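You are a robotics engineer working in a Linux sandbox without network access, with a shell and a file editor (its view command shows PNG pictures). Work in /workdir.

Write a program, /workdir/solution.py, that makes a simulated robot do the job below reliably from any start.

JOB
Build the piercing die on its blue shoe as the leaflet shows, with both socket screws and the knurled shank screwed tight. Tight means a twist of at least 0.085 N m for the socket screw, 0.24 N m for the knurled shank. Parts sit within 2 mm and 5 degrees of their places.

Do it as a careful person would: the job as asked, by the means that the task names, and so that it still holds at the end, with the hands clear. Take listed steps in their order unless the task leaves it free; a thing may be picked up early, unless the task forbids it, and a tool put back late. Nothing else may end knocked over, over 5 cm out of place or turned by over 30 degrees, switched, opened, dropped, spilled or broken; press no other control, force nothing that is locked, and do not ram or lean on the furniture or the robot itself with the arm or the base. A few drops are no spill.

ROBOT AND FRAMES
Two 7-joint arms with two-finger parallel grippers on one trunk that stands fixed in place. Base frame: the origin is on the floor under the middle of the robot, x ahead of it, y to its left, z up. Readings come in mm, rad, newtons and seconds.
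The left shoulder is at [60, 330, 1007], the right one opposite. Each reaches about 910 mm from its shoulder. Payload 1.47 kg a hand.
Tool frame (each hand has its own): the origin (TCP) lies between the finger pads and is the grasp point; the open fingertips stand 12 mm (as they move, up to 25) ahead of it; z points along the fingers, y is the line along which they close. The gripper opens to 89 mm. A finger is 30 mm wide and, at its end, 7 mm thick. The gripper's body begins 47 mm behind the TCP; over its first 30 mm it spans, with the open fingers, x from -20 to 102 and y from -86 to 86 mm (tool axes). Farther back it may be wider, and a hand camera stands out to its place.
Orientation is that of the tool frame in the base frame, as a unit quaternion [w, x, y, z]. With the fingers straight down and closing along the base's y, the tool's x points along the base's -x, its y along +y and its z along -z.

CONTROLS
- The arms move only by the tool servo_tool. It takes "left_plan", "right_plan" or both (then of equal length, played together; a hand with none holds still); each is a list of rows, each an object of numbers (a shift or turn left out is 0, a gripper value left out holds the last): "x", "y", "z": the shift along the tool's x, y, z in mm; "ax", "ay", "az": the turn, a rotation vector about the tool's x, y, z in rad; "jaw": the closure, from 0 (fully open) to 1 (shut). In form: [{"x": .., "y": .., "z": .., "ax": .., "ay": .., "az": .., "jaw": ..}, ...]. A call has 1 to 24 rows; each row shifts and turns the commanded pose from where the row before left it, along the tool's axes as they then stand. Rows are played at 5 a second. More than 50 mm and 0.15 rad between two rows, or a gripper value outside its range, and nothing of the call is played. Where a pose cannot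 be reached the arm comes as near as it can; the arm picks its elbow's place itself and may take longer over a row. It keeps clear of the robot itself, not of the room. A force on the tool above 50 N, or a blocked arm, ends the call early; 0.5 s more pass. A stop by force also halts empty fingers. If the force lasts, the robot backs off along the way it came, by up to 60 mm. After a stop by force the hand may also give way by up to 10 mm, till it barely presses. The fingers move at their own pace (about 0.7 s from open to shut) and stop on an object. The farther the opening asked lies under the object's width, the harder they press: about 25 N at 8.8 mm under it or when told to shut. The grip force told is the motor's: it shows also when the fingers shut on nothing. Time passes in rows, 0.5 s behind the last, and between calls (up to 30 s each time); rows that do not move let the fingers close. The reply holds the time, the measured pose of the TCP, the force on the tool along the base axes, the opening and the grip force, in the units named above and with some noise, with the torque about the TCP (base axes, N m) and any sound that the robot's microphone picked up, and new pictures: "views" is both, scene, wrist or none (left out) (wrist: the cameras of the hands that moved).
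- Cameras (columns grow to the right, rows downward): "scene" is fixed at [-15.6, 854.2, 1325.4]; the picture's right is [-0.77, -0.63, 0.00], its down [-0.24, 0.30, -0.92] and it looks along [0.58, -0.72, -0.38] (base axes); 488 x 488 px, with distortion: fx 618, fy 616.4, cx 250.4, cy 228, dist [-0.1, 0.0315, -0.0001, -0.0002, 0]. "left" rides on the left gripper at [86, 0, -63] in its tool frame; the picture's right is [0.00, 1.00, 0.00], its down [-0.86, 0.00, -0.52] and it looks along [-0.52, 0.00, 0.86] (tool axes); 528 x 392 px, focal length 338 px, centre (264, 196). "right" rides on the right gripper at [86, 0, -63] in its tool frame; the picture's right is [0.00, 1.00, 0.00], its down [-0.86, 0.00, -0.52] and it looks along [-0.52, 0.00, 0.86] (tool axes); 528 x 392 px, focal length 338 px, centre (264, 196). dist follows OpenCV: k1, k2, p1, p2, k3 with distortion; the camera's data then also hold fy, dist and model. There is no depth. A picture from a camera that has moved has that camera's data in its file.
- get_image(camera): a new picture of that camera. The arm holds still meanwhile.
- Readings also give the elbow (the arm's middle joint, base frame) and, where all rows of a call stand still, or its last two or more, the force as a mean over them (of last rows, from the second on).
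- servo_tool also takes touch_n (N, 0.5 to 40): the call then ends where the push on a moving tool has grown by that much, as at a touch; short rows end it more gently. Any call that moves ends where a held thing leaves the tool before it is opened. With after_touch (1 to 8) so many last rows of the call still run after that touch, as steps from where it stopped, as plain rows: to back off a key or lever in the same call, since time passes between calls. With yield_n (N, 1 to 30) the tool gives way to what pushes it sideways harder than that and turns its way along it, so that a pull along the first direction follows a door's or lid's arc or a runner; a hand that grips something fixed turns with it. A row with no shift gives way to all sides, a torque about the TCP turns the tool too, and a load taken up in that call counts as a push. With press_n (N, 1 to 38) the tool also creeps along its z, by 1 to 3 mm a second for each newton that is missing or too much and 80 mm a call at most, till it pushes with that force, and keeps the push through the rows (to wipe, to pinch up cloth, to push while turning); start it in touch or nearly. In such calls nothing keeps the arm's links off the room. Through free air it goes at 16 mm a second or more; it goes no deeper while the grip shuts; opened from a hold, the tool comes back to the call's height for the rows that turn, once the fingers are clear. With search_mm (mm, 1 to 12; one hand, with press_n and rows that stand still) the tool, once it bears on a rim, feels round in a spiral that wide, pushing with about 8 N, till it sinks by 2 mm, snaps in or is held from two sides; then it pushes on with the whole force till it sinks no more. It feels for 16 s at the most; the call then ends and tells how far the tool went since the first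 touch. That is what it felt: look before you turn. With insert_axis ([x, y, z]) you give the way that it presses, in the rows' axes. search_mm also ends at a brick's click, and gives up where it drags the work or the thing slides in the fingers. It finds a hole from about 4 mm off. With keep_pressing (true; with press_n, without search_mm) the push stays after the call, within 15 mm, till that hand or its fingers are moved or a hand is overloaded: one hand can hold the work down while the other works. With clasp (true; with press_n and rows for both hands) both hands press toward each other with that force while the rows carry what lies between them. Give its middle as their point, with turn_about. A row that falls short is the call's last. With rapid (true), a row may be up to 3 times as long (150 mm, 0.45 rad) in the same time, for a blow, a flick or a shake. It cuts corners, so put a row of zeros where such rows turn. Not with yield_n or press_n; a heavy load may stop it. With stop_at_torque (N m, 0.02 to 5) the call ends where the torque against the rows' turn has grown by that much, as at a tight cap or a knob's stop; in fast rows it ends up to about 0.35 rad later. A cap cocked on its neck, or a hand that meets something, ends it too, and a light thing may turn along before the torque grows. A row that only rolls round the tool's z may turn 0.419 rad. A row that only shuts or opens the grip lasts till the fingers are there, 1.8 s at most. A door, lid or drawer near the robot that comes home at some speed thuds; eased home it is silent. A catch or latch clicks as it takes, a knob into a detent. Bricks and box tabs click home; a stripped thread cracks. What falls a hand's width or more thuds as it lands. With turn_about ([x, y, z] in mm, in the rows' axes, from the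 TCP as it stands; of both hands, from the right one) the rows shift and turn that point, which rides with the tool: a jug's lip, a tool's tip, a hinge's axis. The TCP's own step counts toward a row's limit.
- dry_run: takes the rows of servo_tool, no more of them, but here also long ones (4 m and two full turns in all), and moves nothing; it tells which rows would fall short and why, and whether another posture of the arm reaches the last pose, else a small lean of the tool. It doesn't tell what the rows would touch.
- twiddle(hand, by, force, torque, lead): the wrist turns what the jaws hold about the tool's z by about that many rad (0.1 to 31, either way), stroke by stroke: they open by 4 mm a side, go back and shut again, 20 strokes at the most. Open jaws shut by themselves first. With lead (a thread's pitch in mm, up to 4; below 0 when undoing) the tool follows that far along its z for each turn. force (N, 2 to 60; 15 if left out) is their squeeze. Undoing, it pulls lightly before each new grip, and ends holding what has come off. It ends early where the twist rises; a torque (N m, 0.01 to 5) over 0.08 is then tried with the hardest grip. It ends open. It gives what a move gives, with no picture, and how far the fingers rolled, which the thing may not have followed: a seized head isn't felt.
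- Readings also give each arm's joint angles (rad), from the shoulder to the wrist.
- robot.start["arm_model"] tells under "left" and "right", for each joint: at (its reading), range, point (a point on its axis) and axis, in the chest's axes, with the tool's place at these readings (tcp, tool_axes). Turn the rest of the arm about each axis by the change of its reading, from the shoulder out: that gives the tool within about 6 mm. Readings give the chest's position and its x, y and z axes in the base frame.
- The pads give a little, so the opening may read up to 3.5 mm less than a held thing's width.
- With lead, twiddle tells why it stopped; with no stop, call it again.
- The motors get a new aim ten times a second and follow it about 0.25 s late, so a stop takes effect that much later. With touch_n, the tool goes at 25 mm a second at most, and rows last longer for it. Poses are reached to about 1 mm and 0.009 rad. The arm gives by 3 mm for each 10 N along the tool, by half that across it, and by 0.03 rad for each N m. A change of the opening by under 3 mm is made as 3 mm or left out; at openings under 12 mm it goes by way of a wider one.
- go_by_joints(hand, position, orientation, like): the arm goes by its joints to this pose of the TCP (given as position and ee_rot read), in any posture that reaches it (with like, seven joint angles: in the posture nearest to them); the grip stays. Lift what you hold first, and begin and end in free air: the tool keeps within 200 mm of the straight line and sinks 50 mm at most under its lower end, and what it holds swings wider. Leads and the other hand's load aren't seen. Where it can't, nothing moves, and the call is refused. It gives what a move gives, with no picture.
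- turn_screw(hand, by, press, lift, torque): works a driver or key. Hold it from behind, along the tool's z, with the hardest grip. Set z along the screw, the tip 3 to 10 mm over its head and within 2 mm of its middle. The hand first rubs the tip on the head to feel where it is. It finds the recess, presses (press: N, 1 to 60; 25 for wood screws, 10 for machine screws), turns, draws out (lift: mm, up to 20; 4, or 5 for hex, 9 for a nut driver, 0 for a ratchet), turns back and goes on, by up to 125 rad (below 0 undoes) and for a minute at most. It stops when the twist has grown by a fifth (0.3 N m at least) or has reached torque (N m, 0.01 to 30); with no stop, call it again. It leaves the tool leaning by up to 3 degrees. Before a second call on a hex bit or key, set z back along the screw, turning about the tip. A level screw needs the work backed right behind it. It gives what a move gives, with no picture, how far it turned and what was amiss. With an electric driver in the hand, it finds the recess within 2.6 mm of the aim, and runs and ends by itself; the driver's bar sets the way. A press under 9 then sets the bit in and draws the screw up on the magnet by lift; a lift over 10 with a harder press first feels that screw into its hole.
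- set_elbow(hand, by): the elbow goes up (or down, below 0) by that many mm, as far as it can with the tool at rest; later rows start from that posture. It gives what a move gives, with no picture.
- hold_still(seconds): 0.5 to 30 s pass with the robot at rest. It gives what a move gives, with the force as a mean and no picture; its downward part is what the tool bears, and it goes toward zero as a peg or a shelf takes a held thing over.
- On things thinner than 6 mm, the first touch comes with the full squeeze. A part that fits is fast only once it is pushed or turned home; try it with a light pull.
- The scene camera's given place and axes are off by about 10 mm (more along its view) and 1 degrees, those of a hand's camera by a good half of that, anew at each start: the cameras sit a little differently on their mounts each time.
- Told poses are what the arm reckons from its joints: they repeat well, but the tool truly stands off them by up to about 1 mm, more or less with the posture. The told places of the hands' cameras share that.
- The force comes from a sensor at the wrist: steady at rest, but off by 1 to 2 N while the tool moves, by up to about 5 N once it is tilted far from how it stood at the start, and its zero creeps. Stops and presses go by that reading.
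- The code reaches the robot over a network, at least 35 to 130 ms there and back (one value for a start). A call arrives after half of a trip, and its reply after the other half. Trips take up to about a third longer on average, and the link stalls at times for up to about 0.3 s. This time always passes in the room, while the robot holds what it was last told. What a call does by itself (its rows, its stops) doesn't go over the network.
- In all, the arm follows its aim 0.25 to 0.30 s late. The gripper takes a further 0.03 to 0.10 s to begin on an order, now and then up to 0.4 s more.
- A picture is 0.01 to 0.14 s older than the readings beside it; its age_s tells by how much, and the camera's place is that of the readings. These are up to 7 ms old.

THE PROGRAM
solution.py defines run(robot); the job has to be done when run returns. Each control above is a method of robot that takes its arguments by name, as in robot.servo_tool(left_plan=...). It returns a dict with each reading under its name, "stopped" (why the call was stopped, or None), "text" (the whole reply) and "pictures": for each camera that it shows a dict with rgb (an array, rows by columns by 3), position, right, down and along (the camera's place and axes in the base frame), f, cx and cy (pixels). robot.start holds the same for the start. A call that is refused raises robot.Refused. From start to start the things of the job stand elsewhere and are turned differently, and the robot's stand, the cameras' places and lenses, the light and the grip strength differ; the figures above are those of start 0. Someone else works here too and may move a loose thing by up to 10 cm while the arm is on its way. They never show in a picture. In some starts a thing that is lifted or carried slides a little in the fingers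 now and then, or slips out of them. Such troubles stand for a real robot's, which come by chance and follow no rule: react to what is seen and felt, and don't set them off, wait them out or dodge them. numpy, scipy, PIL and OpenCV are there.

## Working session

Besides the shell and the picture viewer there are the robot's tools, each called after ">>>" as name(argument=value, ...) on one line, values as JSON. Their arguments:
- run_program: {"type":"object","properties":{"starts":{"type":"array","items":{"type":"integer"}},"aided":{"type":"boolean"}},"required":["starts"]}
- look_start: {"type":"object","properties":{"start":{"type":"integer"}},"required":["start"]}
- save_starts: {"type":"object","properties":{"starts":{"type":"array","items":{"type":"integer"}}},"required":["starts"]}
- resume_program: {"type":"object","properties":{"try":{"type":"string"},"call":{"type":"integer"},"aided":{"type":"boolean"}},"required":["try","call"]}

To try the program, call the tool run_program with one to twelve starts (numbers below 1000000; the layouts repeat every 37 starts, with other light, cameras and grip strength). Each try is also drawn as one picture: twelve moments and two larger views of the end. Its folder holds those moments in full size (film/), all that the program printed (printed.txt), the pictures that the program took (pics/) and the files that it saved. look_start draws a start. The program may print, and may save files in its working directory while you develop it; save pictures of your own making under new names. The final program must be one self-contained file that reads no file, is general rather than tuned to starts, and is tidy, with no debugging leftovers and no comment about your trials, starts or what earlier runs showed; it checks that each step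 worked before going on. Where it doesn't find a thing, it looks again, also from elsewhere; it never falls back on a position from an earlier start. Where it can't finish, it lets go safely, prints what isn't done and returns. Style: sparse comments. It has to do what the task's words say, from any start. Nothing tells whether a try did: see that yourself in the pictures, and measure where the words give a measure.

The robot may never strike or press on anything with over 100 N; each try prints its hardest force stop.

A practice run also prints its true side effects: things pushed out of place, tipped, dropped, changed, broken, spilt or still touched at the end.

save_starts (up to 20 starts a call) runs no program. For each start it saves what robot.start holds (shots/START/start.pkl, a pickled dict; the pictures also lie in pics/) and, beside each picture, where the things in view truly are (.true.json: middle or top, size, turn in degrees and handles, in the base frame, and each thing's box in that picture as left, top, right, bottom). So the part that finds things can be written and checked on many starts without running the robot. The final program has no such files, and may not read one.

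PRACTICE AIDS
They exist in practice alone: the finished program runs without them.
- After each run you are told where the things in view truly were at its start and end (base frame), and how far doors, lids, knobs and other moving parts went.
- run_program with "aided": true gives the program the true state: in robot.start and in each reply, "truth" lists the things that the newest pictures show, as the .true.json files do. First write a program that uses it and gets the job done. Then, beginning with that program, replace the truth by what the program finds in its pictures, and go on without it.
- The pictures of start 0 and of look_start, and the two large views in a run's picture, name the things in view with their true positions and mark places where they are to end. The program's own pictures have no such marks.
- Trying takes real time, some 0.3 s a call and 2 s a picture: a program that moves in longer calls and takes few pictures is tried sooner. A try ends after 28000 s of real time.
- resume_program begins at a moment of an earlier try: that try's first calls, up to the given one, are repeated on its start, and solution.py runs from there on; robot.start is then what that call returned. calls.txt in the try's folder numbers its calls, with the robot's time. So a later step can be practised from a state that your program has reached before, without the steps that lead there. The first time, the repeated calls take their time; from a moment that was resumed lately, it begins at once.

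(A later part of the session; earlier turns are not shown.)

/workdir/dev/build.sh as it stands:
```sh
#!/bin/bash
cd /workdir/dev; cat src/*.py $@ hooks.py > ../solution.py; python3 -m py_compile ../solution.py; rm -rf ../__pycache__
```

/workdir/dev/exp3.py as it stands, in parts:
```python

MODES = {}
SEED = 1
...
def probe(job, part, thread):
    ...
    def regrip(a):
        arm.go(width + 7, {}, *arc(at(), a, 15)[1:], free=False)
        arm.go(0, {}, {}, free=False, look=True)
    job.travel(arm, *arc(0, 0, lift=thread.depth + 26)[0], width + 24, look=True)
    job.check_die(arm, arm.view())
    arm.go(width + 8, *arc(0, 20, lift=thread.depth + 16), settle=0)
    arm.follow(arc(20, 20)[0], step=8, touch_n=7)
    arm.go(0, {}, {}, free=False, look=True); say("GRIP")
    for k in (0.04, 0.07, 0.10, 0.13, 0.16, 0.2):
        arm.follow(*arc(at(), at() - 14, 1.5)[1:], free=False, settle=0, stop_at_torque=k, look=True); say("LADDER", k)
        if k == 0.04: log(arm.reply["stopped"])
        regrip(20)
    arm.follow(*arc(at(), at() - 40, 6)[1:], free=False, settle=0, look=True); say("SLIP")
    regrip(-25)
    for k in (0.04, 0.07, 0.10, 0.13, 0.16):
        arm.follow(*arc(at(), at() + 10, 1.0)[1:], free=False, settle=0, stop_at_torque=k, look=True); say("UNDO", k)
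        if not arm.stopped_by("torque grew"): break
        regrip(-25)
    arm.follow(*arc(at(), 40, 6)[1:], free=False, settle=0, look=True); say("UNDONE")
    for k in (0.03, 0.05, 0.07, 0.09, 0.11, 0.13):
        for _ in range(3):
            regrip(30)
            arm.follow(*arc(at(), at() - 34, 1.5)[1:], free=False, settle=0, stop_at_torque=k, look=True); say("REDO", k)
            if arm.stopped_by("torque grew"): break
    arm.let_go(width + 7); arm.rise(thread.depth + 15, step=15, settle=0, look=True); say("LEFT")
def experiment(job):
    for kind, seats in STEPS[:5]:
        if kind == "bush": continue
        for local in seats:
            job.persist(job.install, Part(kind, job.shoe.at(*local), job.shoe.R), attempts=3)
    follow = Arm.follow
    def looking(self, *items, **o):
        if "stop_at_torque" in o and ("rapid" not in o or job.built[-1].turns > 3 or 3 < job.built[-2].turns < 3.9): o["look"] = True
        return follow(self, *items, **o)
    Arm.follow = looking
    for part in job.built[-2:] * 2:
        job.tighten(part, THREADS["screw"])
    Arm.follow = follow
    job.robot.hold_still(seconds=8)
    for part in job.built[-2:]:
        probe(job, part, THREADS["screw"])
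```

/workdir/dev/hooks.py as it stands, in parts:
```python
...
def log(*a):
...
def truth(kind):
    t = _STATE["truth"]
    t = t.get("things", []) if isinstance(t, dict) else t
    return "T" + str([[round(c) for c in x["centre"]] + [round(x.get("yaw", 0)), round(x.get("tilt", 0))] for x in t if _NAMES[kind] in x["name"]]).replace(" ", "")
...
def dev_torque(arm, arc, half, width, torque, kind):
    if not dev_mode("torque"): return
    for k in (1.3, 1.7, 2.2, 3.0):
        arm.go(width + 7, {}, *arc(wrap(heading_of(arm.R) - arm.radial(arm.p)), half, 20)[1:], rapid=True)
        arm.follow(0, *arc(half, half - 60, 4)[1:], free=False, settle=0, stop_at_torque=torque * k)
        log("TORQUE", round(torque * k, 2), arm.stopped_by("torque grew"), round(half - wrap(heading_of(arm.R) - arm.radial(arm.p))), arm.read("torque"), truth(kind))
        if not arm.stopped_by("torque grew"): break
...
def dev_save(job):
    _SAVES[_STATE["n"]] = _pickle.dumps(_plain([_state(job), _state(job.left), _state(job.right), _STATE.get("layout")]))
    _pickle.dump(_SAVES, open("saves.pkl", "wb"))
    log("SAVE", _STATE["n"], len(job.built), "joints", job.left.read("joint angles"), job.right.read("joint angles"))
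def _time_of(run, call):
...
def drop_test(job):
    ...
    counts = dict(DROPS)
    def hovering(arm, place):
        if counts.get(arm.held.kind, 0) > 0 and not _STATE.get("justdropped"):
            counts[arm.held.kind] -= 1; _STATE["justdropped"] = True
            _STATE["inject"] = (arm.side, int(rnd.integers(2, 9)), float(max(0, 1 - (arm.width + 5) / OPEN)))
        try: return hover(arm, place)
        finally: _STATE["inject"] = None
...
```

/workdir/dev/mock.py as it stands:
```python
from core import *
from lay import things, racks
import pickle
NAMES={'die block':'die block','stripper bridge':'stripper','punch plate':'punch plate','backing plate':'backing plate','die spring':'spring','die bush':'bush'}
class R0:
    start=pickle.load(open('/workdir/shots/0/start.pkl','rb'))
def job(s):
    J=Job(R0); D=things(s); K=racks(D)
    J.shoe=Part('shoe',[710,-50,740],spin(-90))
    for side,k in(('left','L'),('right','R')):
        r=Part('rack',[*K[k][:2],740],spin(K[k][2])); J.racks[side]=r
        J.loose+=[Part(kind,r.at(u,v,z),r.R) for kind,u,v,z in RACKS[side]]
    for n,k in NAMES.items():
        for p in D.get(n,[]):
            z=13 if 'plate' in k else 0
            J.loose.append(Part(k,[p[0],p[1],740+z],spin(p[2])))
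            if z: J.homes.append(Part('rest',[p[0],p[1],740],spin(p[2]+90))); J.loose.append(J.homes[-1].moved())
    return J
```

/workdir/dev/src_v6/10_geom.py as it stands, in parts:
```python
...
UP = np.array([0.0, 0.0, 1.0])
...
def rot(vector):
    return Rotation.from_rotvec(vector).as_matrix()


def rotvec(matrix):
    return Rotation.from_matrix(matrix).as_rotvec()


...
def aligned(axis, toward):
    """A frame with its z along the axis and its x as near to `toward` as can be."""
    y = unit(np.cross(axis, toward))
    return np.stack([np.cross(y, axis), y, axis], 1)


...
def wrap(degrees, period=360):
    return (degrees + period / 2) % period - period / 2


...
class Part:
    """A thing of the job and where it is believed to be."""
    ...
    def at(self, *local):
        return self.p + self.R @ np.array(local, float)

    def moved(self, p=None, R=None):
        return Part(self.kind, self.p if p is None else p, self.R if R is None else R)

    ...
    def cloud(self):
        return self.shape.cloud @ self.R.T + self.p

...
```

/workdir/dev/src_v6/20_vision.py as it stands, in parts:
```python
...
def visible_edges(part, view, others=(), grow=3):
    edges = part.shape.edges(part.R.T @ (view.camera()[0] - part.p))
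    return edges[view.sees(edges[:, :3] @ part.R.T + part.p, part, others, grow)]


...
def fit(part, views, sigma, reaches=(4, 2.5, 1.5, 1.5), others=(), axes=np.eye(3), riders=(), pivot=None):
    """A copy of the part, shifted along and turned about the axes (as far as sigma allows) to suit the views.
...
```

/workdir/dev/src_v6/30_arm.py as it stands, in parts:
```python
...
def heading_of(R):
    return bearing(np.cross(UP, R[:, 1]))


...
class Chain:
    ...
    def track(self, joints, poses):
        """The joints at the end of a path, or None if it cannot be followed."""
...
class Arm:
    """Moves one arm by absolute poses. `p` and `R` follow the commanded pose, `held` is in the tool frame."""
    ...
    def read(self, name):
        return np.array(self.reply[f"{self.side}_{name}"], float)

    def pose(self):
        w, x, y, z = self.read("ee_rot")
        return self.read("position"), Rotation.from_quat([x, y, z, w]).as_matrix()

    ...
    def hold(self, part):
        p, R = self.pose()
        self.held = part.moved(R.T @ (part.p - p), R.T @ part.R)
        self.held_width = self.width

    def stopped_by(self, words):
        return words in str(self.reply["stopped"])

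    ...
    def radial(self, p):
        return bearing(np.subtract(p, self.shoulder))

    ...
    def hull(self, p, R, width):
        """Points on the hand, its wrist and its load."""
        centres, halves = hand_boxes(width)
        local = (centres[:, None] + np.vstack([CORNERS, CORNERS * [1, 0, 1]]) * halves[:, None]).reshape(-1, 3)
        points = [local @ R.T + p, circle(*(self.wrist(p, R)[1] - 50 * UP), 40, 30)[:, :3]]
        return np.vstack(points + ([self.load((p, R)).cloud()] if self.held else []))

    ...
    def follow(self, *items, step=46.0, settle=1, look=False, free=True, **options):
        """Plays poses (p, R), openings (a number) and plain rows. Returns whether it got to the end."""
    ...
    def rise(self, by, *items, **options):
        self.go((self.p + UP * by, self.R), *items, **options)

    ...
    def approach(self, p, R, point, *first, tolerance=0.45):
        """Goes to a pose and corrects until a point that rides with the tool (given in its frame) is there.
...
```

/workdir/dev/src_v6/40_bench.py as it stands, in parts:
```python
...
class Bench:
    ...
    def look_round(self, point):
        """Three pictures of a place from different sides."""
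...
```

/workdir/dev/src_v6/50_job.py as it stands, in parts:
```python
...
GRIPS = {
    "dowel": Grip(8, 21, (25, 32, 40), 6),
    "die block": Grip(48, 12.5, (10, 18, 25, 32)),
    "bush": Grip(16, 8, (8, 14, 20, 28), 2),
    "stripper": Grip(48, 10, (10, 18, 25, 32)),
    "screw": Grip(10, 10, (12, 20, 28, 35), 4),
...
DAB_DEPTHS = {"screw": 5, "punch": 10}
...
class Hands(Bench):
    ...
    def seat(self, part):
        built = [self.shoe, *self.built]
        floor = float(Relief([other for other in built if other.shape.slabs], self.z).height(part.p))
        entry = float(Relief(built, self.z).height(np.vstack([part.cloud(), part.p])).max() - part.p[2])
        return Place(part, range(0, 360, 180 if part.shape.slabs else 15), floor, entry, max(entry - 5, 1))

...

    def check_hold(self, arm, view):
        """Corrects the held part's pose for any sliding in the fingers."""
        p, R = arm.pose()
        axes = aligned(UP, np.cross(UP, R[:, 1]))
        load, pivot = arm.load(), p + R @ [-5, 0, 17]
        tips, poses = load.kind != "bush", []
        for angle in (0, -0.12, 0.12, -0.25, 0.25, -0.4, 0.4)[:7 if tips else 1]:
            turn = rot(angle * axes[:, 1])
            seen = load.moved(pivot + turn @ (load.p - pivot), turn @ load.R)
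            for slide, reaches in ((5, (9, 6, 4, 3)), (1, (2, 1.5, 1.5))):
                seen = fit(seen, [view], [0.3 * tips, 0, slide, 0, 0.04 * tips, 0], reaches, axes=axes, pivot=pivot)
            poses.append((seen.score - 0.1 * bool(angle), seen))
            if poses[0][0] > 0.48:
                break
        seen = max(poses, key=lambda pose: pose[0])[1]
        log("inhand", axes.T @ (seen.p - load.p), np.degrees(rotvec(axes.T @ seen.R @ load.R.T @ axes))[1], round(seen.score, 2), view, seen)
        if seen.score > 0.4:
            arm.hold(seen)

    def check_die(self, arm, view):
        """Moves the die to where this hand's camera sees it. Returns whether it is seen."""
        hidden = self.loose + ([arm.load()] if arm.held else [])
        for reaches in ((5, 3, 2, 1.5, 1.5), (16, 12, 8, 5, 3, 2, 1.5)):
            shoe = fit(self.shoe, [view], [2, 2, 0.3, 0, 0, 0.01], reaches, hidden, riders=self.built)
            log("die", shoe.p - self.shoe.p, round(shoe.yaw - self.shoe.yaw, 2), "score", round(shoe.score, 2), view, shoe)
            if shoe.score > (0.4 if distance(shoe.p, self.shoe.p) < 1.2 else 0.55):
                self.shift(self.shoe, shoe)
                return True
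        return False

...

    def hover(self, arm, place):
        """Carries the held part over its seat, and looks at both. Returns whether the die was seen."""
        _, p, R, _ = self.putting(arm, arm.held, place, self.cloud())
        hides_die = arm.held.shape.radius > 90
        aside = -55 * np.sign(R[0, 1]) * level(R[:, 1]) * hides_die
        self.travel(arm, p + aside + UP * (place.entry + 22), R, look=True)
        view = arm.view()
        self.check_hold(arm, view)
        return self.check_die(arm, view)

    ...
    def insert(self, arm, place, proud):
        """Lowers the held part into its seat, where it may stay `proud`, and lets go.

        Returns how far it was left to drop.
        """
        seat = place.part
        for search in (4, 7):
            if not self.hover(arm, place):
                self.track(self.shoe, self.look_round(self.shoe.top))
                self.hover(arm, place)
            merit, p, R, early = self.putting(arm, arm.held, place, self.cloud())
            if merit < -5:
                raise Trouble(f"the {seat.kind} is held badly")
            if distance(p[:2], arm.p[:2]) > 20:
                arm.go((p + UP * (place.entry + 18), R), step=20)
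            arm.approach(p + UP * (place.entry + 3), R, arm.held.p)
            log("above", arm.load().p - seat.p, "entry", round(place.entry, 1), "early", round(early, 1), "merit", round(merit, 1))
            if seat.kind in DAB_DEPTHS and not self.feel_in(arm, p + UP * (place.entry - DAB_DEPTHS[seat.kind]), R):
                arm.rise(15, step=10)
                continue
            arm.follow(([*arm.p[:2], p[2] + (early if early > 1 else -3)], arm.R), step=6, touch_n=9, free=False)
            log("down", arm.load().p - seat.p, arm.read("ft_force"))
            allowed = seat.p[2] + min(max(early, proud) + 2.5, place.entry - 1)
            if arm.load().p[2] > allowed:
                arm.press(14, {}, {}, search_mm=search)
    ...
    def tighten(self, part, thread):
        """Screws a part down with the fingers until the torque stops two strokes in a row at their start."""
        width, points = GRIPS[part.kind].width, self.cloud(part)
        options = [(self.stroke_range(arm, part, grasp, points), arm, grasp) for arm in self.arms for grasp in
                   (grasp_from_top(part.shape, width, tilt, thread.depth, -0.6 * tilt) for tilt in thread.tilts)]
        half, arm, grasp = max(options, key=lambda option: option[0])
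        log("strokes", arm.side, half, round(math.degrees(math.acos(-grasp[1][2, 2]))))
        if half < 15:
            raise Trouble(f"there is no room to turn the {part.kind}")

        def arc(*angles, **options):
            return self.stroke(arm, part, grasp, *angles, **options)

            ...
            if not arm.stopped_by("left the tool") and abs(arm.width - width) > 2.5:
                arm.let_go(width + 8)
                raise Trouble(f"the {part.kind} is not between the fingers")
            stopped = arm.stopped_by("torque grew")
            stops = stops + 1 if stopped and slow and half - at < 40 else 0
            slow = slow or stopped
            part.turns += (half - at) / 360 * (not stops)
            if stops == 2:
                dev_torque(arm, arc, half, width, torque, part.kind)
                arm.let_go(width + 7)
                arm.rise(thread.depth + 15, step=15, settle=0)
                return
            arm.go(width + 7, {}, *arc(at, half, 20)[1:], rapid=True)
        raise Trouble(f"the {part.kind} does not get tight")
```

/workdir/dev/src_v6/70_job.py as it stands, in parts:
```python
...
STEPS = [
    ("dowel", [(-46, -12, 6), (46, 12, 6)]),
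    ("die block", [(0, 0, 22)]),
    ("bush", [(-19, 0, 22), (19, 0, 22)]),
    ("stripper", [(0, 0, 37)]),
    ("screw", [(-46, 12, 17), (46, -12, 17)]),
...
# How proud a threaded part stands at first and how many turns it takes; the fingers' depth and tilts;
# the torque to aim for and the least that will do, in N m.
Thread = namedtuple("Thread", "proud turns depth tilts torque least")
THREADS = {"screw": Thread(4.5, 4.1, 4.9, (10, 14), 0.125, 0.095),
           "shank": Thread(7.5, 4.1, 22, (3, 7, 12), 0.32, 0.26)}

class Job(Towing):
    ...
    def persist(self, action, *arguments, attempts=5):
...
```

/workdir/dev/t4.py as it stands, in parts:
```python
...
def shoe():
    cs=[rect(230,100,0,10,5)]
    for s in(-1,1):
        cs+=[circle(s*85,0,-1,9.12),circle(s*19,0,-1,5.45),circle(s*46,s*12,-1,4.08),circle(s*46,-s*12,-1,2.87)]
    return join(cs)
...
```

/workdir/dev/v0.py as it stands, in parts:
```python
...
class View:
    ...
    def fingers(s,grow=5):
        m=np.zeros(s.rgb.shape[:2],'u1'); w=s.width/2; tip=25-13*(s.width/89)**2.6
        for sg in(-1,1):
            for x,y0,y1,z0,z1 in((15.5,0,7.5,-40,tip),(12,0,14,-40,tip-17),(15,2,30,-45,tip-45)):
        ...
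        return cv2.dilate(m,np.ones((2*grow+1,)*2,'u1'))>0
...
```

View /workdir/pics/a.png

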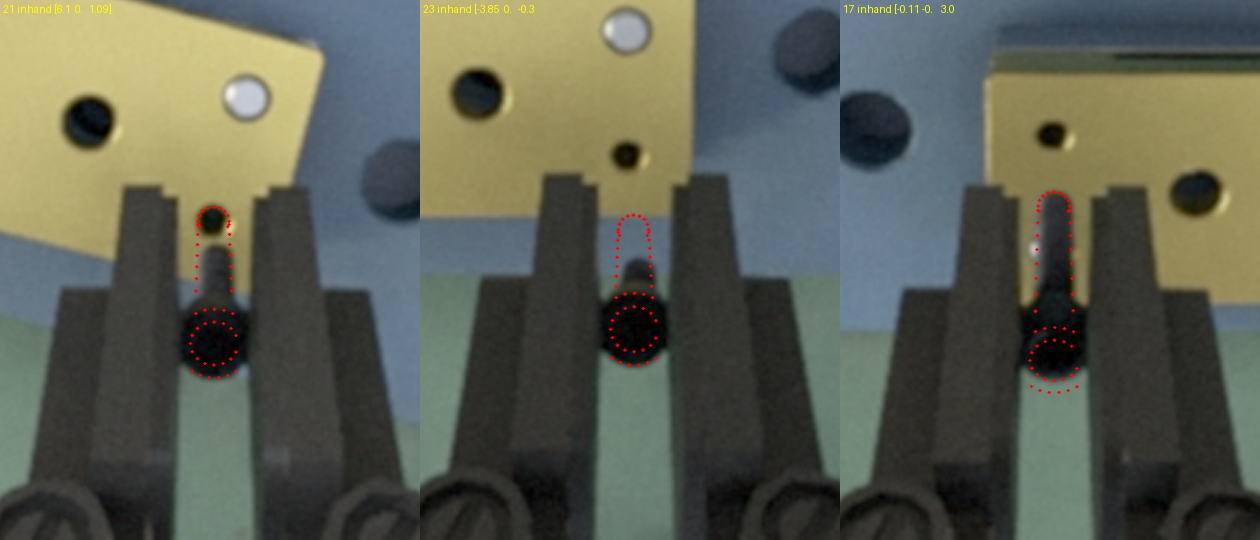

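```bash
cd /workdir/dev; python3 - <<'EOF'
import re
f='src/50_job.py'; s=open(f).read()
a=s.index('    def check_hold('); b=s.index('    def check_die(')
s=s[:a]+'''    def check_hold(self, arm, view, doubt):
        """Corrects the held part's pose for sliding in the fingers; in doubt, also for a long slide or a swivel."""
        p, R = arm.pose()
        axes = aligned(UP, np.cross(UP, R[:, 1]))
        load, pivot = arm.load(), p + R @ [-5, 0, 17]
        tips, shown, poses = load.kind != "bush", len(visible_edges(load, view)) + 1, []
        guesses = ([(0, angle) for angle in (-0.12, 0.12, -0.25, 0.25, -0.4, 0.4)] if load.kind in DAB_DEPTHS
                   else [(drop, 0) for drop in np.arange(5, GRIPS[load.kind].depth - 3, 5)])
        for drop, angle in [(0, 0)] + guesses * doubt:
            turn = rot(angle * axes[:, 1])
            seen = load.moved(pivot + turn @ (load.p - pivot) - drop * UP, turn @ load.R)
            for slide, reaches in ((5, (9, 6, 4, 3)), (1, (2, 1.5, 1.5))):
                seen = fit(seen, [view], [0.3 * tips, 0, slide, 0, 0.04 * tips, 0], reaches, axes=axes, pivot=pivot)
            poses.append((seen.score * min(1, len(visible_edges(seen, view)) / shown) - 0.2 * bool(poses), seen))
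        seen = max(poses, key=lambda pose: pose[0])[1]
        log("inhand", axes.T @ (seen.p - load.p), np.degrees(rotvec(axes.T @ seen.R @ load.R.T @ axes))[1], round(seen.score, 2), view, seen)
        if seen.score > 0.4:
            arm.hold(seen)

'''+s[b:]
s=s.replace('def hover(self, arm, place):','def hover(self, arm, place, doubt):').replace('self.check_hold(arm, view)\n','self.check_hold(arm, view, doubt)\n')
s=s.replace('''        for search in (4, 7):
            if not self.hover(arm, place):
                self.track(self.shoe, self.look_round(self.shoe.top))
                self.hover(arm, place)
''','''        for search, doubt in ((4, False), (5, True), (7, True)):
            if not self.hover(arm, place, doubt):
                self.track(self.shoe, self.look_round(self.shoe.top))
                self.hover(arm, place, doubt)
''')
s=s.replace('''            arm.approach(p + UP * (place.entry + 3), R, arm.held.p)
''','''            if not arm.approach(p + UP * (place.entry + 3), R, arm.held.p):
                # An early touch shows how far the part has slid down in the fingers.
                load = arm.load()
                log("early touch", load.p - seat.p, place.entry)
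                arm.hold(load.moved([*load.p[:2], min(load.p[2], seat.p[2] + place.entry)]))
                arm.rise(15, step=10)
                continue
''')
s=s.replace('''                dev_torque(arm, arc, half, width, torque, part.kind)
''','''                arm.follow(*arc(at, max(at - 65, -half), 5)[1:], free=False, settle=0, stop_at_torque=thread.most)
                log("firm", arm.stopped_by("torque grew"), round(at - wrap(heading_of(arm.R) - arm.radial(part.p))), truth(part.kind))
''')
s=s.replace('''until the torque stops two strokes in a row at their start."""''','''until the torque stops two strokes in a row at their start;
        a last, firm stroke follows."""''')
open(f,'w').write(s)
f='src/70_job.py'; s=open(f).read()
s=s.replace('''# the torque to aim for and the least that will do, in N m.
Thread = namedtuple("Thread", "proud turns depth tilts torque least")
THREADS = {"screw": Thread(4.5, 4.1, 4.9, (10, 14), 0.125, 0.095),
           "shank": Thread(7.5, 4.1, 22, (3, 7, 12), 0.32, 0.26)}''','''# the torque to aim for, the least that will do and the most to apply, in N m.
Thread = namedtuple("Thread", "proud turns depth tilts torque least most")
THREADS = {"screw": Thread(4.5, 4.1, 4.9, (10, 14), 0.125, 0.095, 0.19),
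           "shank": Thread(7.5, 4.1, 22, (3, 7, 12), 0.32, 0.26, 0.37)}''')
open(f,'w').write(s)
f='src/30_arm.py'; s=open(f).read()
s=s.replace('''        """Points on the hand, its wrist and its load."""''','''        """Points on the hand, its wrist and its load, which may have slid down."""''').replace('[self.load((p, R)).cloud()] if self.held','[self.load((p, R)).cloud() - 10 * UP] if self.held')
open(f,'w').write(s)
s=open('hooks.py').read()
s=s.replace('''len(job.built), "joints", job.left.read("joint angles"), job.right.read("joint angles"))''','''len(job.built), truth("screw"))''')
s=s.replace('def hovering(arm, place):','def hovering(arm, place, doubt):').replace('try: return hover(arm, place)','try: return hover(arm, place, doubt)')
open('hooks.py','w').write(s)
s=open('exp3.py').read()
a=s.index('def experiment')
s=s[:a].replace('MODES = {}','MODES = {"full": (20, 21, 22)}')
s=s.replace('''for k in (0.04, 0.07, 0.10, 0.13, 0.16, 0.2):''','for k in (0.3, 0.36, 0.42):').replace('''for k in (0.04, 0.07, 0.10, 0.13, 0.16):''','for k in (0.15, 0.2, 0.25, 0.3, 0.35):').replace('(0.03, 0.05, 0.07, 0.09, 0.11, 0.13)','(0.06, 0.12, 0.18, 0.24, 0.28, 0.32)').replace('regrip(-25)','regrip(-35)')
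s+='''def experiment(job):
    job.persist(job.bring_within_reach, "backing plate", attempts=2)
    for kind, seats in STEPS[5:]:
        if kind == "punch": continue
        for local in seats:
            job.persist(job.install, Part(kind, job.shoe.at(*local), job.shoe.R), attempts=3)
    job.tighten(job.built[-1], THREADS["shank"])
    probe(job, job.built[-1], THREADS["shank"])
_follow = Arm.follow
def _looking(self, *items, **o):
    if "stop_at_torque" in o and "rapid" not in o: o["look"] = True
    return _follow(self, *items, **o)
Arm.follow = _looking
'''
open('exp4.py','w').write(s)
EOF
cat t12.py | head -30; grep -n "hover\|check_hold" mock.py t12.py; python3 t12.py "[16,17]" | tail -8; ./build.sh exp4.py
```

```text
import mock, core, time
from mock import *
G=core.__dict__
MSG=[]
def _log(*a):
    if a[0] in('plan','strokes','TROUBLE','tow','untwist') and VERB: print('  ',*[x for x in a if not isinstance(x,(Part,View))])
    if a[0]=='TROUBLE': MSG.append(str(a[1]))
    if a[0]=='plan' and len(a)>5 and min(a[-2:])<4: MSG.append(f'{a[1]} {a[-2]:.0f} {a[-1]:.0f}')
G['log']=_log
def _fit(part,*a,**k):
    r=part.moved(); r.score=0.8; return r
G['fit']=_fit
class Bot:
    def __init__(s,J):
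        s.q={}; s.sw=0; s.J=J; s.t=0; s.n=0; s.pose={}; s.w={'left':88.8,'right':88.8}; s.str=0
        for a in J.arms:
            s.pose[a.side]=(np.array([540,410.*a.sign,980]),pointing(0,15)); a.robot=s; s.q[a.side]=a.natural(*s.pose[a.side])
        for a in J.arms: a.reply=s.reply(); a.resync(); a.parked=True
    def reply(s,stopped=None):
        r={'stopped':stopped,'text':'','t':s.t}
        for k,(p,R) in s.pose.items():
            x,y,z,w=Rotation.from_matrix(R).as_quat()
            r.update({k+'_joint angles':s.q[k],k+'_position':p,k+'_ee_rot':[w,x,y,z],k+'_width':s.w[k],k+'_ft_force':[0,0,0],k+'_torque':[0,0,1.0*bool(stopped)],k+'_grasp_force':0})
        return r
    def servo_tool(s,left_plan=None,right_plan=None,**o):
        side='left' if left_plan else 'right'; rows=left_plan or right_plan; assert 1<=len(rows)<=24
        arm=getattr(s.J,side); p,R=s.pose[side]; s.n+=1; s.t+=0.65; k=3 if o.get('rapid') else 1
        fr=sys._getframe(1); names=[]
        while fr: names.append(fr.f_code.co_name); fr=fr.f_back
        if 'stop_at_torque' in o and sys._getframe(2).f_locals['part'].turns>4: s.t+=1; s.w[side]=GRIPS[s.kind].width; return s.reply('torque grew')
Traceback (most recent call last):
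  File "/workdir/dev/t12.py", line 88, in <module>
    try: J.build()
         ~~~~~~~^^
  File "/workdir/dev/src/70_job.py", line 92, in build
    self.persist(self.install, Part(kind, self.shoe.at(*local), self.shoe.R))
    ~~~~~~~~~~~~^^^^^^^^^^^^^^^^^^^^^^^^^^^^^^^^^^^^^^^^^^^^^^^^^^^^^^^^^^^^^
  File "/workdir/dev/src/70_job.py", line 75, in persist
    return action(*arguments)
  File "/workdir/dev/t12.py", line 79, in inst
    def inst(s,seat): s.robot.kind=seat.kind; _inst(s,seat)
                                              ~~~~~^^^^^^^^
  File "/workdir/dev/src/70_job.py", line 63, in install
    left = self.insert(arm, place, proud)
  File "/workdir/dev/src/50_job.py", line 346, in insert
    if not self.hover(arm, place, doubt):
           ~~~~~~~~~~^^^^^^^^^^^^^^^^^^^
  File "/workdir/dev/src/50_job.py", line 325, in hover
    self.check_hold(arm, view, doubt)
    ~~~~~~~~~~~~~~~^^^^^^^^^^^^^^^^^^
  File "/workdir/dev/src/50_job.py", line 277, in check_hold
    tips, shown, poses = load.kind != "bush", len(visible_edges(load, view)) + 1, []
                                                  ~~~~~~~~~~~~~^^^^^^^^^^^^
  File "/workdir/dev/src/20_vision.py", line 122, in visible_edges
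    edges = part.shape.edges(part.R.T @ (view.camera()[0] - part.p))
                                         ^^^^^^^^^^^
AttributeError: 'NoneType' object has no attribute 'camera'
```

```bash
cd /workdir/dev; sed -i "s/^G\['fit'\]=_fit/G['fit']=_fit; G['visible_edges']=lambda *a,**k: [0]*50/" t12.py; python3 t12.py "[16,17,20,23]" | tail -8; ./build.sh exp4.py
```

```text
16 t=834 n=364 sw=4 cpu 13 []
17 t=828 n=362 sw=2 cpu 12 []
20 t=812 n=354 sw=0 cpu 11 []
23 t=807 n=354 sw=0 cpu 12 []
```

>>> run_program(starts=[57,58,59,60], aided=true)

```text
start 57: the program ran to its end; ended at 994 s after 415 calls; force stops 0; side effects: none; picture: runs/025_start57/film.png
truly, at the start (base frame, mm): die block middle [538.0, 78.0, 747.0], turned -89.0 degrees; stripper bridge middle [584.0, -258.0, 746.0], turned -111.0 degrees; punch plate middle [832.0, 48.0, 758.0], turned -96.0 degrees; backing plate middle [862.0, -207.0, 757.0], turned -101.0 degrees; guide pillar middle [758.0, 231.0, 796.0], turned -91.0 degrees; die spring middle [555.0, -21.0, 765.0], turned -108.0 degrees; steel dowel middle [698.0, 237.0, 768.0], turned -91.0 degrees; die bush middle [694.0, 94.0, 747.0], turned -60.0 degrees; piercing punch middle [675.0, -249.0, 765.0], turned -59.0 degrees; guide pillar middle [757.0, 151.0, 796.0], turned -91.0 degrees; die spring middle [582.0, -141.0, 765.0], turned -68.0 degrees; steel dowel middle [698.0, 192.0, 768.0], turned -91.0 degrees; die bush middle [636.0, -154.0, 747.0], turned -92.0 degrees; piercing punch middle [699.0, -288.0, 765.0], turned -59.0 degrees; socket screw middle [722.0, -326.0, 765.0], turned -59.0 degrees; socket screw middle [773.0, -295.0, 765.0], turned -59.0 degrees
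truly, at the end (base frame, mm): die block middle [710.0, -50.0, 769.0], turned -90.0 degrees; stripper bridge middle [710.0, -50.0, 783.0], turned -90.0 degrees; punch plate middle [710.0, -51.0, 817.0], turned -91.0 degrees; guide pillar middle [711.0, 35.0, 796.0], turned -90.0 degrees; die spring middle [709.0, -136.0, 787.0], turned -138.0 degrees; guide pillar middle [709.0, -135.0, 796.0], turned -108.0 degrees; die spring middle [711.0, 35.0, 787.0], turned -68.0 degrees; knurled shank middle [710.0, -51.0, 848.0], turned -93.0 degrees; pin block middle [724.0, -272.0, 767.0], turned -59.0 degrees; pin block middle [728.0, 191.0, 751.0], turned -91.0 degrees; plate rest middle [861.0, -208.0, 746.0], turned -100.0 degrees

start 58: the program ran to its end; ended at 1146 s after 470 calls; force stops 0; side effects: none; picture: runs/025_start58/film.png
truly, at the start (base frame, mm): die block middle [563.0, 147.0, 747.0], turned -64.0 degrees; stripper bridge middle [572.0, -307.0, 746.0], turned -65.0 degrees; punch plate middle [854.0, 70.0, 758.0], turned -63.0 degrees; backing plate middle [821.0, -174.0, 757.0], turned -89.0 degrees; guide pillar middle [716.0, 208.0, 796.0], turned -76.0 degrees; die spring middle [549.0, 25.0, 765.0], turned -111.0 degrees; steel dowel middle [656.0, 198.0, 768.0], turned -76.0 degrees; die bush middle [561.0, -42.0, 747.0], turned -74.0 degrees; piercing punch middle [668.0, -274.0, 765.0], turned -81.0 degrees; guide pillar middle [735.0, 130.0, 796.0], turned -76.0 degrees; die spring middle [627.0, -181.0, 765.0], turned -77.0 degrees; steel dowel middle [667.0, 154.0, 768.0], turned -76.0 degrees; die bush middle [633.0, -126.0, 747.0], turned -85.0 degrees; piercing punch middle [675.0, -318.0, 765.0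], turned -81.0 degrees; knurled shank middle [678.0, 111.0, 780.0], turned -76.0 degrees
truly, at the end (base frame, mm): die block middle [710.0, -50.0, 769.0], turned -90.0 degrees; stripper bridge middle [710.0, -50.0, 783.0], turned 90.0 degrees; punch plate middle [710.0, -50.0, 817.0], turned -91.0 degrees; backing plate middle [710.0, -50.0, 826.0], turned -90.0 degrees; guide pillar middle [710.0, 35.0, 796.0], turned -74.0 degrees; die spring middle [710.0, 36.0, 787.0], turned -113.0 degrees; piercing punch middle [710.0, -31.0, 803.0], turned -79.0 degrees; guide pillar middle [710.0, -135.0, 796.0], turned -89.0 degrees; die spring middle [709.0, -134.0, 787.0], turned -90.0 degrees; piercing punch middle [710.0, -69.0, 803.0], turned -78.0 degrees; socket screw middle [722.0, -4.0, 776.0], turned -79.0 degrees; knurled shank middle [710.0, -50.0, 848.0], turned -79.0 degrees; hex key middle [729.0, -279.0, 802.0], turned -81.0 degrees; pin block middle [705.0, -313.0, 767.0], turned -81.0 degrees; pin block middle [696.0, 161.0, 751.0], turned -76.0 degrees; plate rest middle [822.0, -177.0, 746.0], turned -89.0 degrees

start 59: the program ran to its end; ended at 536 s after 214 calls; force stops 0; side effects: none; picture: runs/025_start59/film.png
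truly, at the start (base frame, mm): die block middle [590.0, 151.0, 747.0], turned -94.0 degrees; stripper bridge middle [586.0, -283.0, 746.0], turned -66.0 degrees; punch plate middle [839.0, 123.0, 758.0], turned -99.0 degrees; backing plate middle [850.0, -210.0, 757.0], turned -92.0 degrees; guide pillar middle [722.0, 215.0, 796.0], turned -93.0 degrees; die spring middle [622.0, 58.0, 765.0], turned -82.0 degrees; steel dowel middle [663.0, 224.0, 768.0], turned -93.0 degrees; die bush middle [543.0, -66.0, 747.0], turned -74.0 degrees; piercing punch middle [711.0, -265.0, 765.0], turned -93.0 degrees; guide pillar middle [718.0, 135.0, 796.0], turned -93.0 degrees; die spring middle [598.0, -121.0, 765.0], turned -102.0 degrees; steel dowel middle [660.0, 179.0, 768.0], turned -93.0 degrees; die bush middle [613.0, -171.0, 747.0], turned -94.0 degrees; piercing punch middle [709.0, -310.0, 765.0], turned -93.0 degrees; socket screw middle [706.0, -355.0, 765.0], turned -93.0 degrees; socket screw middle [766.0, -359.0, 765.0], turned -93.0 degrees
truly, at the end (base frame, mm): die block middle [590.0, 151.0, 747.0], turned -94.0 degrees; stripper bridge middle [586.0, -283.0, 746.0], turned -66.0 degrees; punch plate middle [709.0, -51.0, 817.0], turned -91.0 degrees; backing plate middle [709.0, -51.0, 826.0], turned -91.0 degrees; guide pillar middle [711.0, 34.0, 796.0], turned -89.0 degrees; die spring middle [709.0, -135.0, 787.0], turned -82.0 degrees; steel dowel middle [663.0, 224.0, 768.0], turned -93.0 degrees; die bush middle [543.0, -66.0, 747.0], turned -74.0 degrees; piercing punch middle [711.0, -265.0, 765.0], turned -94.0 degrees; guide pillar middle [709.0, -135.0, 796.0], turned -103.0 degrees; die spring middle [711.0, 35.0, 787.0], turned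 -105.0 degrees; steel dowel middle [660.0, 179.0, 768.0], turned -93.0 degrees; die bush middle [613.0, -171.0, 747.0], turned -94.0 degrees; piercing punch middle [708.0, -310.0, 765.0], turned -94.0 degrees; socket screw middle [704.0, -355.0, 765.0], turned -94.0 degrees; socket screw middle [764.0, -359.0, 765.0], turned -94.0 degrees
Not done: a plate's rest may be out of its place.

start 60: the program ran to its end; ended at 509 s after 207 calls; force stops 0; side effects: none; picture: runs/025_start60/film.png
truly, at the start (base frame, mm): die block middle [567.0, 173.0, 747.0], turned -95.0 degrees; stripper bridge middle [570.0, -307.0, 746.0], turned -113.0 degrees; punch plate middle [840.0, 116.0, 758.0], turned -103.0 degrees; backing plate middle [865.0, -179.0, 757.0], turned -93.0 degrees; guide pillar middle [741.0, 217.0, 796.0], turned -107.0 degrees; die spring middle [605.0, 61.0, 765.0], turned -95.0 degrees; steel dowel middle [685.0, 239.0, 768.0], turned -107.0 degrees; die bush middle [598.0, -3.0, 747.0], turned -83.0 degrees; piercing punch middle [689.0, -226.0, 765.0], turned -110.0 degrees; guide pillar middle [717.0, 140.0, 796.0], turned -107.0 degrees; die spring middle [585.0, -200.0, 765.0], turned -55.0 degrees; steel dowel middle [672.0, 196.0, 768.0], turned -107.0 degrees; die bush middle [544.0, -56.0, 747.0], turned -85.0 degrees; piercing punch middle [674.0, -268.0, 765.0], turned -110.0 degrees; socket screw middle [659.0, -311.0, 765.0], turned -110.0 degrees; socket screw middle [715.0, -331.0, 765.0], turned -110.0 degrees
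truly, at the end (base frame, mm): die block middle [567.0, 173.0, 747.0], turned -95.0 degrees; stripper bridge middle [570.0, -307.0, 746.0], turned -113.0 degrees; punch plate middle [710.0, -50.0, 817.0], turned -89.0 degrees; die bush middle [598.0, -3.0, 747.0], turned -83.0 degrees; guide pillar middle [710.0, -135.0, 796.0], turned -122.0 degrees; steel dowel middle [671.0, 196.0, 768.0], turned -107.0 degrees; die bush middle [544.0, -56.0, 747.0], turned -85.0 degrees; piercing punch middle [674.0, -268.0, 765.0], turned -110.0 degrees; socket screw middle [659.0, -311.0, 765.0], turned -110.0 degrees; pin block middle [702.0, -278.0, 767.0], turned -110.0 degrees; pin block middle [700.0, 187.0, 751.0], turned -107.0 degrees
Not done: a plate's rest may be out of its place.
```

```bash
cd /workdir/runs; for r in 025_start57 025_start58; do echo $r; grep "stroke.*True\|strokes\|firm\|SAVE\|TROUBLE\|\*\|early touch" $r/log.txt | sed 's/  */ /g' | cut -c1-150; done;  for r in 025_start59 025_start60; do echo $r; grep "stroke.*True\|strokes\|firm\|GRIP\|LADDER\|SLIP\|UNDO\|REDO\|LEFT\|\*\|TROUBLE" $r/log.txt | sed 's/  */ /g; s/F \[[^]]*\]//' | cut -c1-150; done
```

```text
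025_start57
 32 118 SAVE 32 0 T[[722,-326,765,-59,0],[773,-295,765,-59,0]] 
 47 147 SAVE 47 1 T[[722,-326,765,-59,0],[773,-295,765,-59,0]] 
 56 166 * servo_tool the left tool went since the first touch: [-0.3, 0.2, -14.1] | stopped in row 2 (left hand): it sank and bears again, or is held 
 59 170 SAVE 59 2 T[[722,-326,765,-59,0],[773,-295,765,-59,0]] 
 72 199 SAVE 72 3 T[[722,-326,765,-59,0],[773,-295,765,-59,0]] 
 89 230 SAVE 89 4 T[[722,-326,765,-59,0],[773,-295,765,-59,0]] 
 107 264 SAVE 107 5 T[[722,-326,765,-59,0],[773,-295,765,-59,0]] 
 120 287 SAVE 120 6 T[[722,-326,765,-59,0],[773,-295,765,-59,0]] 
 135 316 SAVE 135 7 T[[722,-4,780,-60,0],[773,-295,765,-59,0]] 
 150 343 strokes left 60.0 14 
 179 429 stroke 9.0 [-1.6 0.7 2.5] 11 4.0 0.12 True T[[722,-4,776,-72,0],[698,-96,780,-103,0]] 
 181 433 stroke 9.0 [-1.3 0.7 0. ] 19 4.0 0.12 True T[[722,-4,776,-72,0],[698,-96,780,-103,0]] 
 183 436 stroke 9.0 [-1.2 1.8 0.7] 19 4.0 0.12 True T[[722,-4,776,-72,0],[698,-96,780,-103,0]] 
 184 440 firm False 65 T[[722,-4,776,-73,0],[698,-96,780,-103,0]] 
 186 442 strokes right 90.0 10 
 191 460 stroke 9.9 [-0.4 0.2 1.2] 177 0.0 0.12 True T[[722,-4,776,-73,0],[698,-96,779,80,0]] 
 196 481 stroke 9.6 [ 0.2 -1.6 -0.1] 172 1.0 0.12 True T[[722,-4,776,-72,0],[698,-96,778,91,0]] 
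 213 538 stroke 9.0 [-0.8 0.6 3. ] 11 4.0 0.12 True T[[722,-4,776,-69,0],[698,-96,776,-109,0]] 
 215 541 stroke 9.0 [-0.4 -0.3 1.6] 12 4.0 0.12 True T[[722,-4,776,-69,0],[698,-96,776,-109,0]] 
 216 545 firm False 65 T[[722,-4,776,-69,0],[698,-96,776,-111,0]] 
 218 548 strokes left 60.0 14 
 223 560 stroke 9.0 [-1. 0.1 0. ] 17 4.0 0.12 True T[[722,-4,776,-69,0],[698,-96,776,-111,0]] 
 225 564 stroke 9.0 [-0.5 -0.8 0.4] 16 4.0 0.12 True T[[722,-4,776,-69,0],[698,-96,776,-111,0]] 
 226 568 firm False 65 T[[722,-4,776,-71,0],[698,-96,776,-111,0]] 
 228 570 strokes right 90.0 10 
 233 583 stroke 9.0 [-1. -0.2 1.6] 13 4.0 0.12 True T[[722,-4,776,-71,0],[698,-96,776,-111,0]] 
 235 587 stroke 9.0 [-0.6 0.3 1.2] 16 4.0 0.12 True T[[722,-4,776,-71,0],[698,-96,776,-111,0]] 
 236 590 firm False 65 T[[722,-4,776,-71,0],[698,-96,776,-112,0]] 
 238 593 SAVE 238 8 T[[722,-4,776,-71,0],[698,-96,776,-112,0]] 
 252 620 SAVE 252 9 T[[722,-4,776,-71,0],[698,-96,776,-112,0]] 
 263 641 SAVE 263 10 T[[722,-4,776,-71,0],[698,-96,776,-112,0]] 
 274 663 SAVE 274 11 T[[722,-4,776,-71,0],[698,-96,776,-112,0]] 
 285 685 SAVE 285 12 T[[722,-4,776,-71,0],[698,-96,776,-112,0]] 
 311 756 SAVE 311 13 T[[722,-4,776,-71,0],[698,-96,776,-112,0]] 
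 334 803 SAVE 334 14 T[[722,-4,776,-71,0],[698,-96,776,-112,0]] 
 351 834 SAVE 351 15 T[[722,-4,776,-71,0],[698,-96,776,-112,0]] 
 374 886 SAVE 374 16 T[[722,-4,776,-70,0],[698,-96,776,-112,0]] 
 385 908 strokes right 75.0 12 
 407 975 stroke 25.0 [ 0.2 1.7 -0.4] 101 3.7 0.32 True T[] 
 409 980 stroke 25.0 [1.4 0.8 0.4] 24 4.0 0.32 True T[] 
 411 983 stroke 25.0 [0.6 1.1 0.3] 4 4.0 0.32 True T[] 
 412 988 firm False 65 T[] 
025_start58
 54 181 SAVE 54 0 T[[742,-353,765,-81,0]] 
 68 207 SAVE 68 1 T[] 
 82 231 SAVE 82 2 T[] 
 93 255 SAVE 93 3 T[] 
 109 285 SAVE 109 4 T[] 
 123 313 SAVE 123 5 T[] 
 139 345 SAVE 139 6 T[] 
 151 371 SAVE 151 7 T[[722,-4,780,-76,0]] 
 164 396 strokes left 60.0 14 
 193 483 stroke 8.4 [-0.1 1.2 1.6] 25 4.0 0.12 True T[[722,-4,776,-81,0],[698,-96,780,-74,0]] 
 195 487 stroke 8.8 [-0.7 1. 1.5] 28 4.1 0.12 True T[[722,-4,776,-81,0],[698,-96,780,-74,0]] 
 197 491 stroke 8.8 [-0.3 0.9 0.3] 27 4.1 0.12 True T[[722,-4,776,-81,0],[698,-96,780,-74,0]] 
 198 495 firm False 65 T[[722,-4,776,-82,0],[698,-96,780,-74,0]] 
 200 497 strokes right 90.0 10 
 219 566 stroke 8.4 [0.2 0.8 0.1] 156 3.5 0.12 True T[[722,-4,776,-53,0],[698,-96,776,-75,0]] 
 221 572 stroke 8.8 [-1. -0.2 0.8] 40 3.9 0.12 True T[[722,-4,776,-53,0],[698,-96,776,-76,0]] 
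 223 577 stroke 8.8 [-1.3 0.3 1.1] 39 4.0 0.12 True T[[722,-4,776,-53,0],[698,-96,776,-77,0]] 
 225 582 stroke 8.8 [-0.7 1.3 0.6] 40 4.0 0.12 True T[[722,-4,776,-53,0],[698,-96,776,-77,0]] 
 227 587 stroke 8.8 [-1.6 0.3 1.6] 41 4.2 0.12 True T[[722,-4,776,-53,0],[698,-96,776,-77,0]] 
 229 591 stroke 8.8 [-1.7 0. 1.5] 41 4.3 0.12 True T[[722,-4,776,-53,0],[698,-96,776,-78,0]] 
 231 596 stroke 8.8 [-3. 0.1 1.3] 41 4.4 0.12 True T[[722,-4,776,-53,0],[698,-96,776,-78,0]] 
 233 601 stroke 8.8 [-0.5 0.3 0.7] 41 4.5 0.12 True T[[722,-4,776,-53,0],[698,-96,776,-78,0]] 
 235 606 stroke 8.8 [-1.3 0.1 0.8] 43 4.6 0.12 True T[[722,-4,776,-53,0],[698,-96,776,-79,0]] 
 237 611 stroke 8.8 [-2.3 0.8 0.3] 43 4.7 0.12 True T[[722,-4,776,-53,0],[698,-96,776,-79,0]] 
 239 615 stroke 8.8 [-1.6 0.6 1.2] 42 4.9 0.12 True T[[722,-4,776,-53,0],[698,-96,776,-79,0]] 
 241 620 stroke 8.8 [-1.7 0.4 1.1] 42 5.0 0.12 True T[[722,-4,776,-53,0],[698,-96,776,-80,0]] 
 243 625 stroke 8.8 [-1.7 -0.6 0.2] 43 5.1 0.12 True T[[722,-4,776,-53,0],[698,-96,776,-80,0]] 
 245 630 stroke 8.8 [-1.2 0.7 0.4] 44 5.2 0.12 True T[[722,-4,776,-53,0],[698,-96,776,-80,0]] 
 247 635 stroke 8.8 [-1.7 0.5 1. ] 42 5.3 0.1 True T[[722,-4,776,-53,0],[698,-96,776,-80,0]] 
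 248 637 TROUBLE the screw does not get tight 
 248 637 strokes right 90.0 10 
 252 650 stroke 8.8 [-1.6 0.1 0.3] 43 5.4 0.1 True T[[722,-4,776,-53,0],[698,-96,776,-81,0]] 
 254 654 stroke 8.8 [-2.7 0.6 1.1] 43 5.6 0.1 True T[[722,-4,776,-53,0],[698,-96,776,-81,0]] 
 256 659 stroke 8.8 [-2.5 0.7 0.6] 45 5.7 0.1 True T[[722,-4,776,-53,0],[698,-96,776,-81,0]] 
 258 664 stroke 8.8 [-2. 1.1 1. ] 43 5.8 0.1 True T[[722,-4,776,-53,0],[698,-96,776,-82,0]] 
 260 669 stroke 8.8 [-0.7 0.6 1.2] 45 5.9 0.1 True T[[722,-4,776,-53,0],[698,-96,776,-82,0]] 
 262 674 stroke 8.8 [-2.4 0.7 1. ] 44 6.0 0.1 True T[[722,-4,776,-53,0],[698,-96,776,-82,0]] 
 264 679 stroke 8.8 [-1.3 0.6 0.7] 43 6.2 0.1 True T[[722,-4,776,-53,0],[698,-96,776,-82,0]] 
 266 682 stroke 9.7 [-0.6 0.1 0.4] 1 6.3 0.1 True T[[722,-4,776,-53,0],[698,-96,776,-82,0]] 
 268 685 stroke 9.7 [-0.9 -0.5 0.6] 6 6.3 0.1 True T[[722,-4,776,-53,0],[698,-96,776,-82,0]] 
 269 689 firm False 65 T[[722,-4,776,-53,0],[698,-96,776,-83,0]] 
 271 692 strokes left 60.0 14 
 276 705 stroke 8.8 [ 0.1 0.9 -0.4] 22 4.1 0.12 True T[[722,-4,776,-76,0],[698,-96,776,-83,0]] 
 278 708 stroke 8.8 [-0.7 1.5 0.3] 22 4.1 0.12 True T[[722,-4,776,-77,0],[698,-96,776,-83,0]] 
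 279 713 firm False 65 T[[722,-4,776,-79,0],[698,-96,776,-83,0]] 
 281 715 strokes right 90.0 10 
 286 730 stroke 8.8 [-1.6 0.2 1.3] 45 6.3 0.1 True T[[722,-4,776,-79,0],[698,-96,776,-83,0]] 
 288 733 stroke 9.7 [-2.2 0.4 1.3] 2 6.4 0.1 True T[[722,-4,776,-79,0],[698,-96,776,-83,0]] 
 290 736 stroke 9.7 [-1.6 0.6 1.2] 1 6.4 0.1 True T[[722,-4,776,-79,0],[698,-96,776,-83,0]] 
 291 740 firm False 65 T[[722,-4,776,-79,0],[698,-96,776,-84,0]] 
 293 742 SAVE 293 8 T[[722,-4,776,-79,0],[698,-96,776,-84,0]] 
 305 769 SAVE 305 9 T[[722,-4,776,-79,0],[698,-96,776,-84,0]] 
 319 794 SAVE 319 10 T[[722,-4,776,-79,0],[698,-96,776,-84,0]] 
 330 817 SAVE 330 11 T[[722,-4,776,-79,0],[698,-96,776,-84,0]] 
 349 858 SAVE 349 12 T[[722,-4,776,-79,0],[698,-96,776,-84,0]] 
 377 928 SAVE 377 13 T[[722,-4,776,-79,0]] 
 394 964 SAVE 394 14 T[[722,-4,776,-79,0]] 
 408 993 SAVE 408 15 T[[722,-4,776,-79,0]] 
 424 1024 SAVE 424 16 T[[722,-4,776,-79,0]] 
 436 1046 strokes right 75.0 7 
 458 1114 stroke 24.9 [-1.2 0.4 -0.2] 104 3.7 0.32 True T[[710,-49,848,-78,0]] 
 460 1118 stroke 24.9 [-0.4 0.5 0.5] 12 4.0 0.32 True T[[710,-49,848,-78,0]] 
 462 1126 stroke 24.9 [0. 0.5 0.1] 104 4.0 0.32 True T[[710,-49,848,-78,0]] 
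 464 1131 stroke 24.9 [-1.2 0.6 0.4] 36 4.3 0.32 True T[[710,-49,848,-78,0]] 
 466 1136 stroke 24.9 [-1.3 0.9 0.4] 36 4.3 0.32 True T[[710,-49,848,-78,0]] 
 467 1141 firm False 65 T[[710,-50,848,-79,0]] 
025_start59
 136 353 strokes right 82.5 12 
 156 418 stroke 24.8 [ 1.2 0.8 -0.6] 131 3.7 0.32 True T[] 
 158 423 stroke 24.8 [-1.1 0.6 0. ] 18 4.0 0.32 True T[] 
 160 426 stroke 24.8 [0. 0.9 0.4] 17 4.0 0.32 True T[] 
 161 431 firm True 48 T[] 
 167 441 GRIP at 19.9 stop False w 24.8 27.7  M [-30. -10. 30.] [] 
 168 442 LADDER 0.3 at 19.3 stop True w 24.8 27.7  M [-60. -10. -90.] [] 
 171 446 LADDER 0.36 at 19.1 stop True w 24.8 27.7  M [-10. -40. -20.] [] 
 174 453 LADDER 0.42 at 6.0 stop False w 24.8 27.5  M [ 10. -30. 150.] [] 
 177 458 SLIP at -20.0 stop False w 24.8 28.3  M [-20. -20. 80.] [] 
 180 463 UNDO 0.15 at -34.5 stop True w 24.8 27.6  M [ 10. 10. 210.] [] 
 183 467 UNDO 0.2 at -34.5 stop True w 24.8 28.0  M [-20. -10. 210.] [] 
 186 472 UNDO 0.25 at -34.0 stop True w 24.8 27.6  M [-60. -10. 40.] [] 
 189 478 UNDO 0.3 at -25.0 stop False w 24.8 28.3  M [ -20. -20. -100.] [] 
 190 481 UNDONE at 40.0 stop False w 24.8 28.0  M [-20. 40. 30.] [] 
 193 492 REDO 0.06 at -4.0 stop False w 24.8 27.4  M [-20. -40. 0.] [] 
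 196 500 REDO 0.06 at 10.9 stop True w 24.8 27.6  M [110. 0. -50.] [] 
 199 505 REDO 0.12 at 28.7 stop True w 24.5 28.0  M [ -80. 10. -110.] [] 
 202 510 REDO 0.18 at 24.9 stop True w 24.5 28.0  M [-60. 10. -70.] [] 
 205 517 REDO 0.24 at 21.8 stop True w 24.5 27.7  M [ 10. -30. -60.] [] 
 208 524 REDO 0.28 at 18.9 stop True w 24.5 28.4  M [ 60. -40. -10.] [] 
 211 531 REDO 0.32 at 16.1 stop True w 24.5 27.6  M [-20. -20. 80.] [] 
 213 533 LEFT at 16.1 stop False w 31.9 0.1  M [20. 10. 30.] [] 
025_start60
 125 315 strokes right 75.0 7 
 147 389 stroke 24.9 [ 1. -0.2 0.4] 111 3.7 0.32 True T[] 
 149 393 stroke 24.9 [-0.3 0.4 0.8] 18 4.1 0.32 True T[] 
 151 397 stroke 24.9 [0.3 0.3 0.3] 18 4.1 0.32 True T[] 
 152 398 firm True 4 T[] 
 158 411 GRIP at 19.9 stop False w 24.9 24.4  M [ 0. -20. -20.] [] 
 159 414 LADDER 0.3 at 12.7 stop True w 24.4 23.9  M [ 30. 0. -210.] [] 
 162 420 LADDER 0.36 at 10.5 stop True w 24.9 23.8  M [ 0. -20. -150.] [] 
 165 428 LADDER 0.42 at 6.0 stop False w 24.9 24.2  M [-10. -10. 250.] [] 
 168 433 SLIP at -20.0 stop False w 24.9 24.4  M [ 20. 50. 220.] [] 
 171 437 UNDO 0.15 at -33.7 stop True w 24.4 24.2  M [ 0. 10. 230.] [] 
 174 442 UNDO 0.2 at -33.3 stop True w 24.4 23.2  M [-30. 30. 160.] [] 
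 177 447 UNDO 0.25 at -32.8 stop True w 24.4 23.8  M [-70. 70. 30.] [] 
 180 453 UNDO 0.3 at -31.5 stop True w 24.4 24.6  M [ 40. 50. -70.] [] 
 183 461 UNDO 0.35 at -29.0 stop True w 24.4 24.3  M [80. 50. 0.] [] 
 186 467 UNDONE at 40.0 stop False w 24.4 23.5  M [-20. 20. -50.] [] 
 189 475 REDO 0.06 at 16.1 stop True w 24.9 24.2  M [ 0. 30. -90.] [] 
 192 479 REDO 0.12 at 27.5 stop True w 24.9 24.2  M [ 10. 60. -120.] [] 
 195 484 REDO 0.18 at 28.2 stop True w 24.9 23.7  M [ -30. 50. -200.] [] 
 198 490 REDO 0.24 at 19.7 stop True w 24.4 23.8  M [ -50. 40. -250.] [] 
 201 497 REDO 0.28 at 17.8 stop True w 24.4 23.5  M [ -40. 30. -280.] [] 
 204 503 REDO 0.32 at 16.0 stop True w 24.4 24.2  M [ 0. 60. -80.] [] 
 206 506 LEFT at 16.0 stop False w 31.9 0.1  M [-30. 40. -20.] [] 
```

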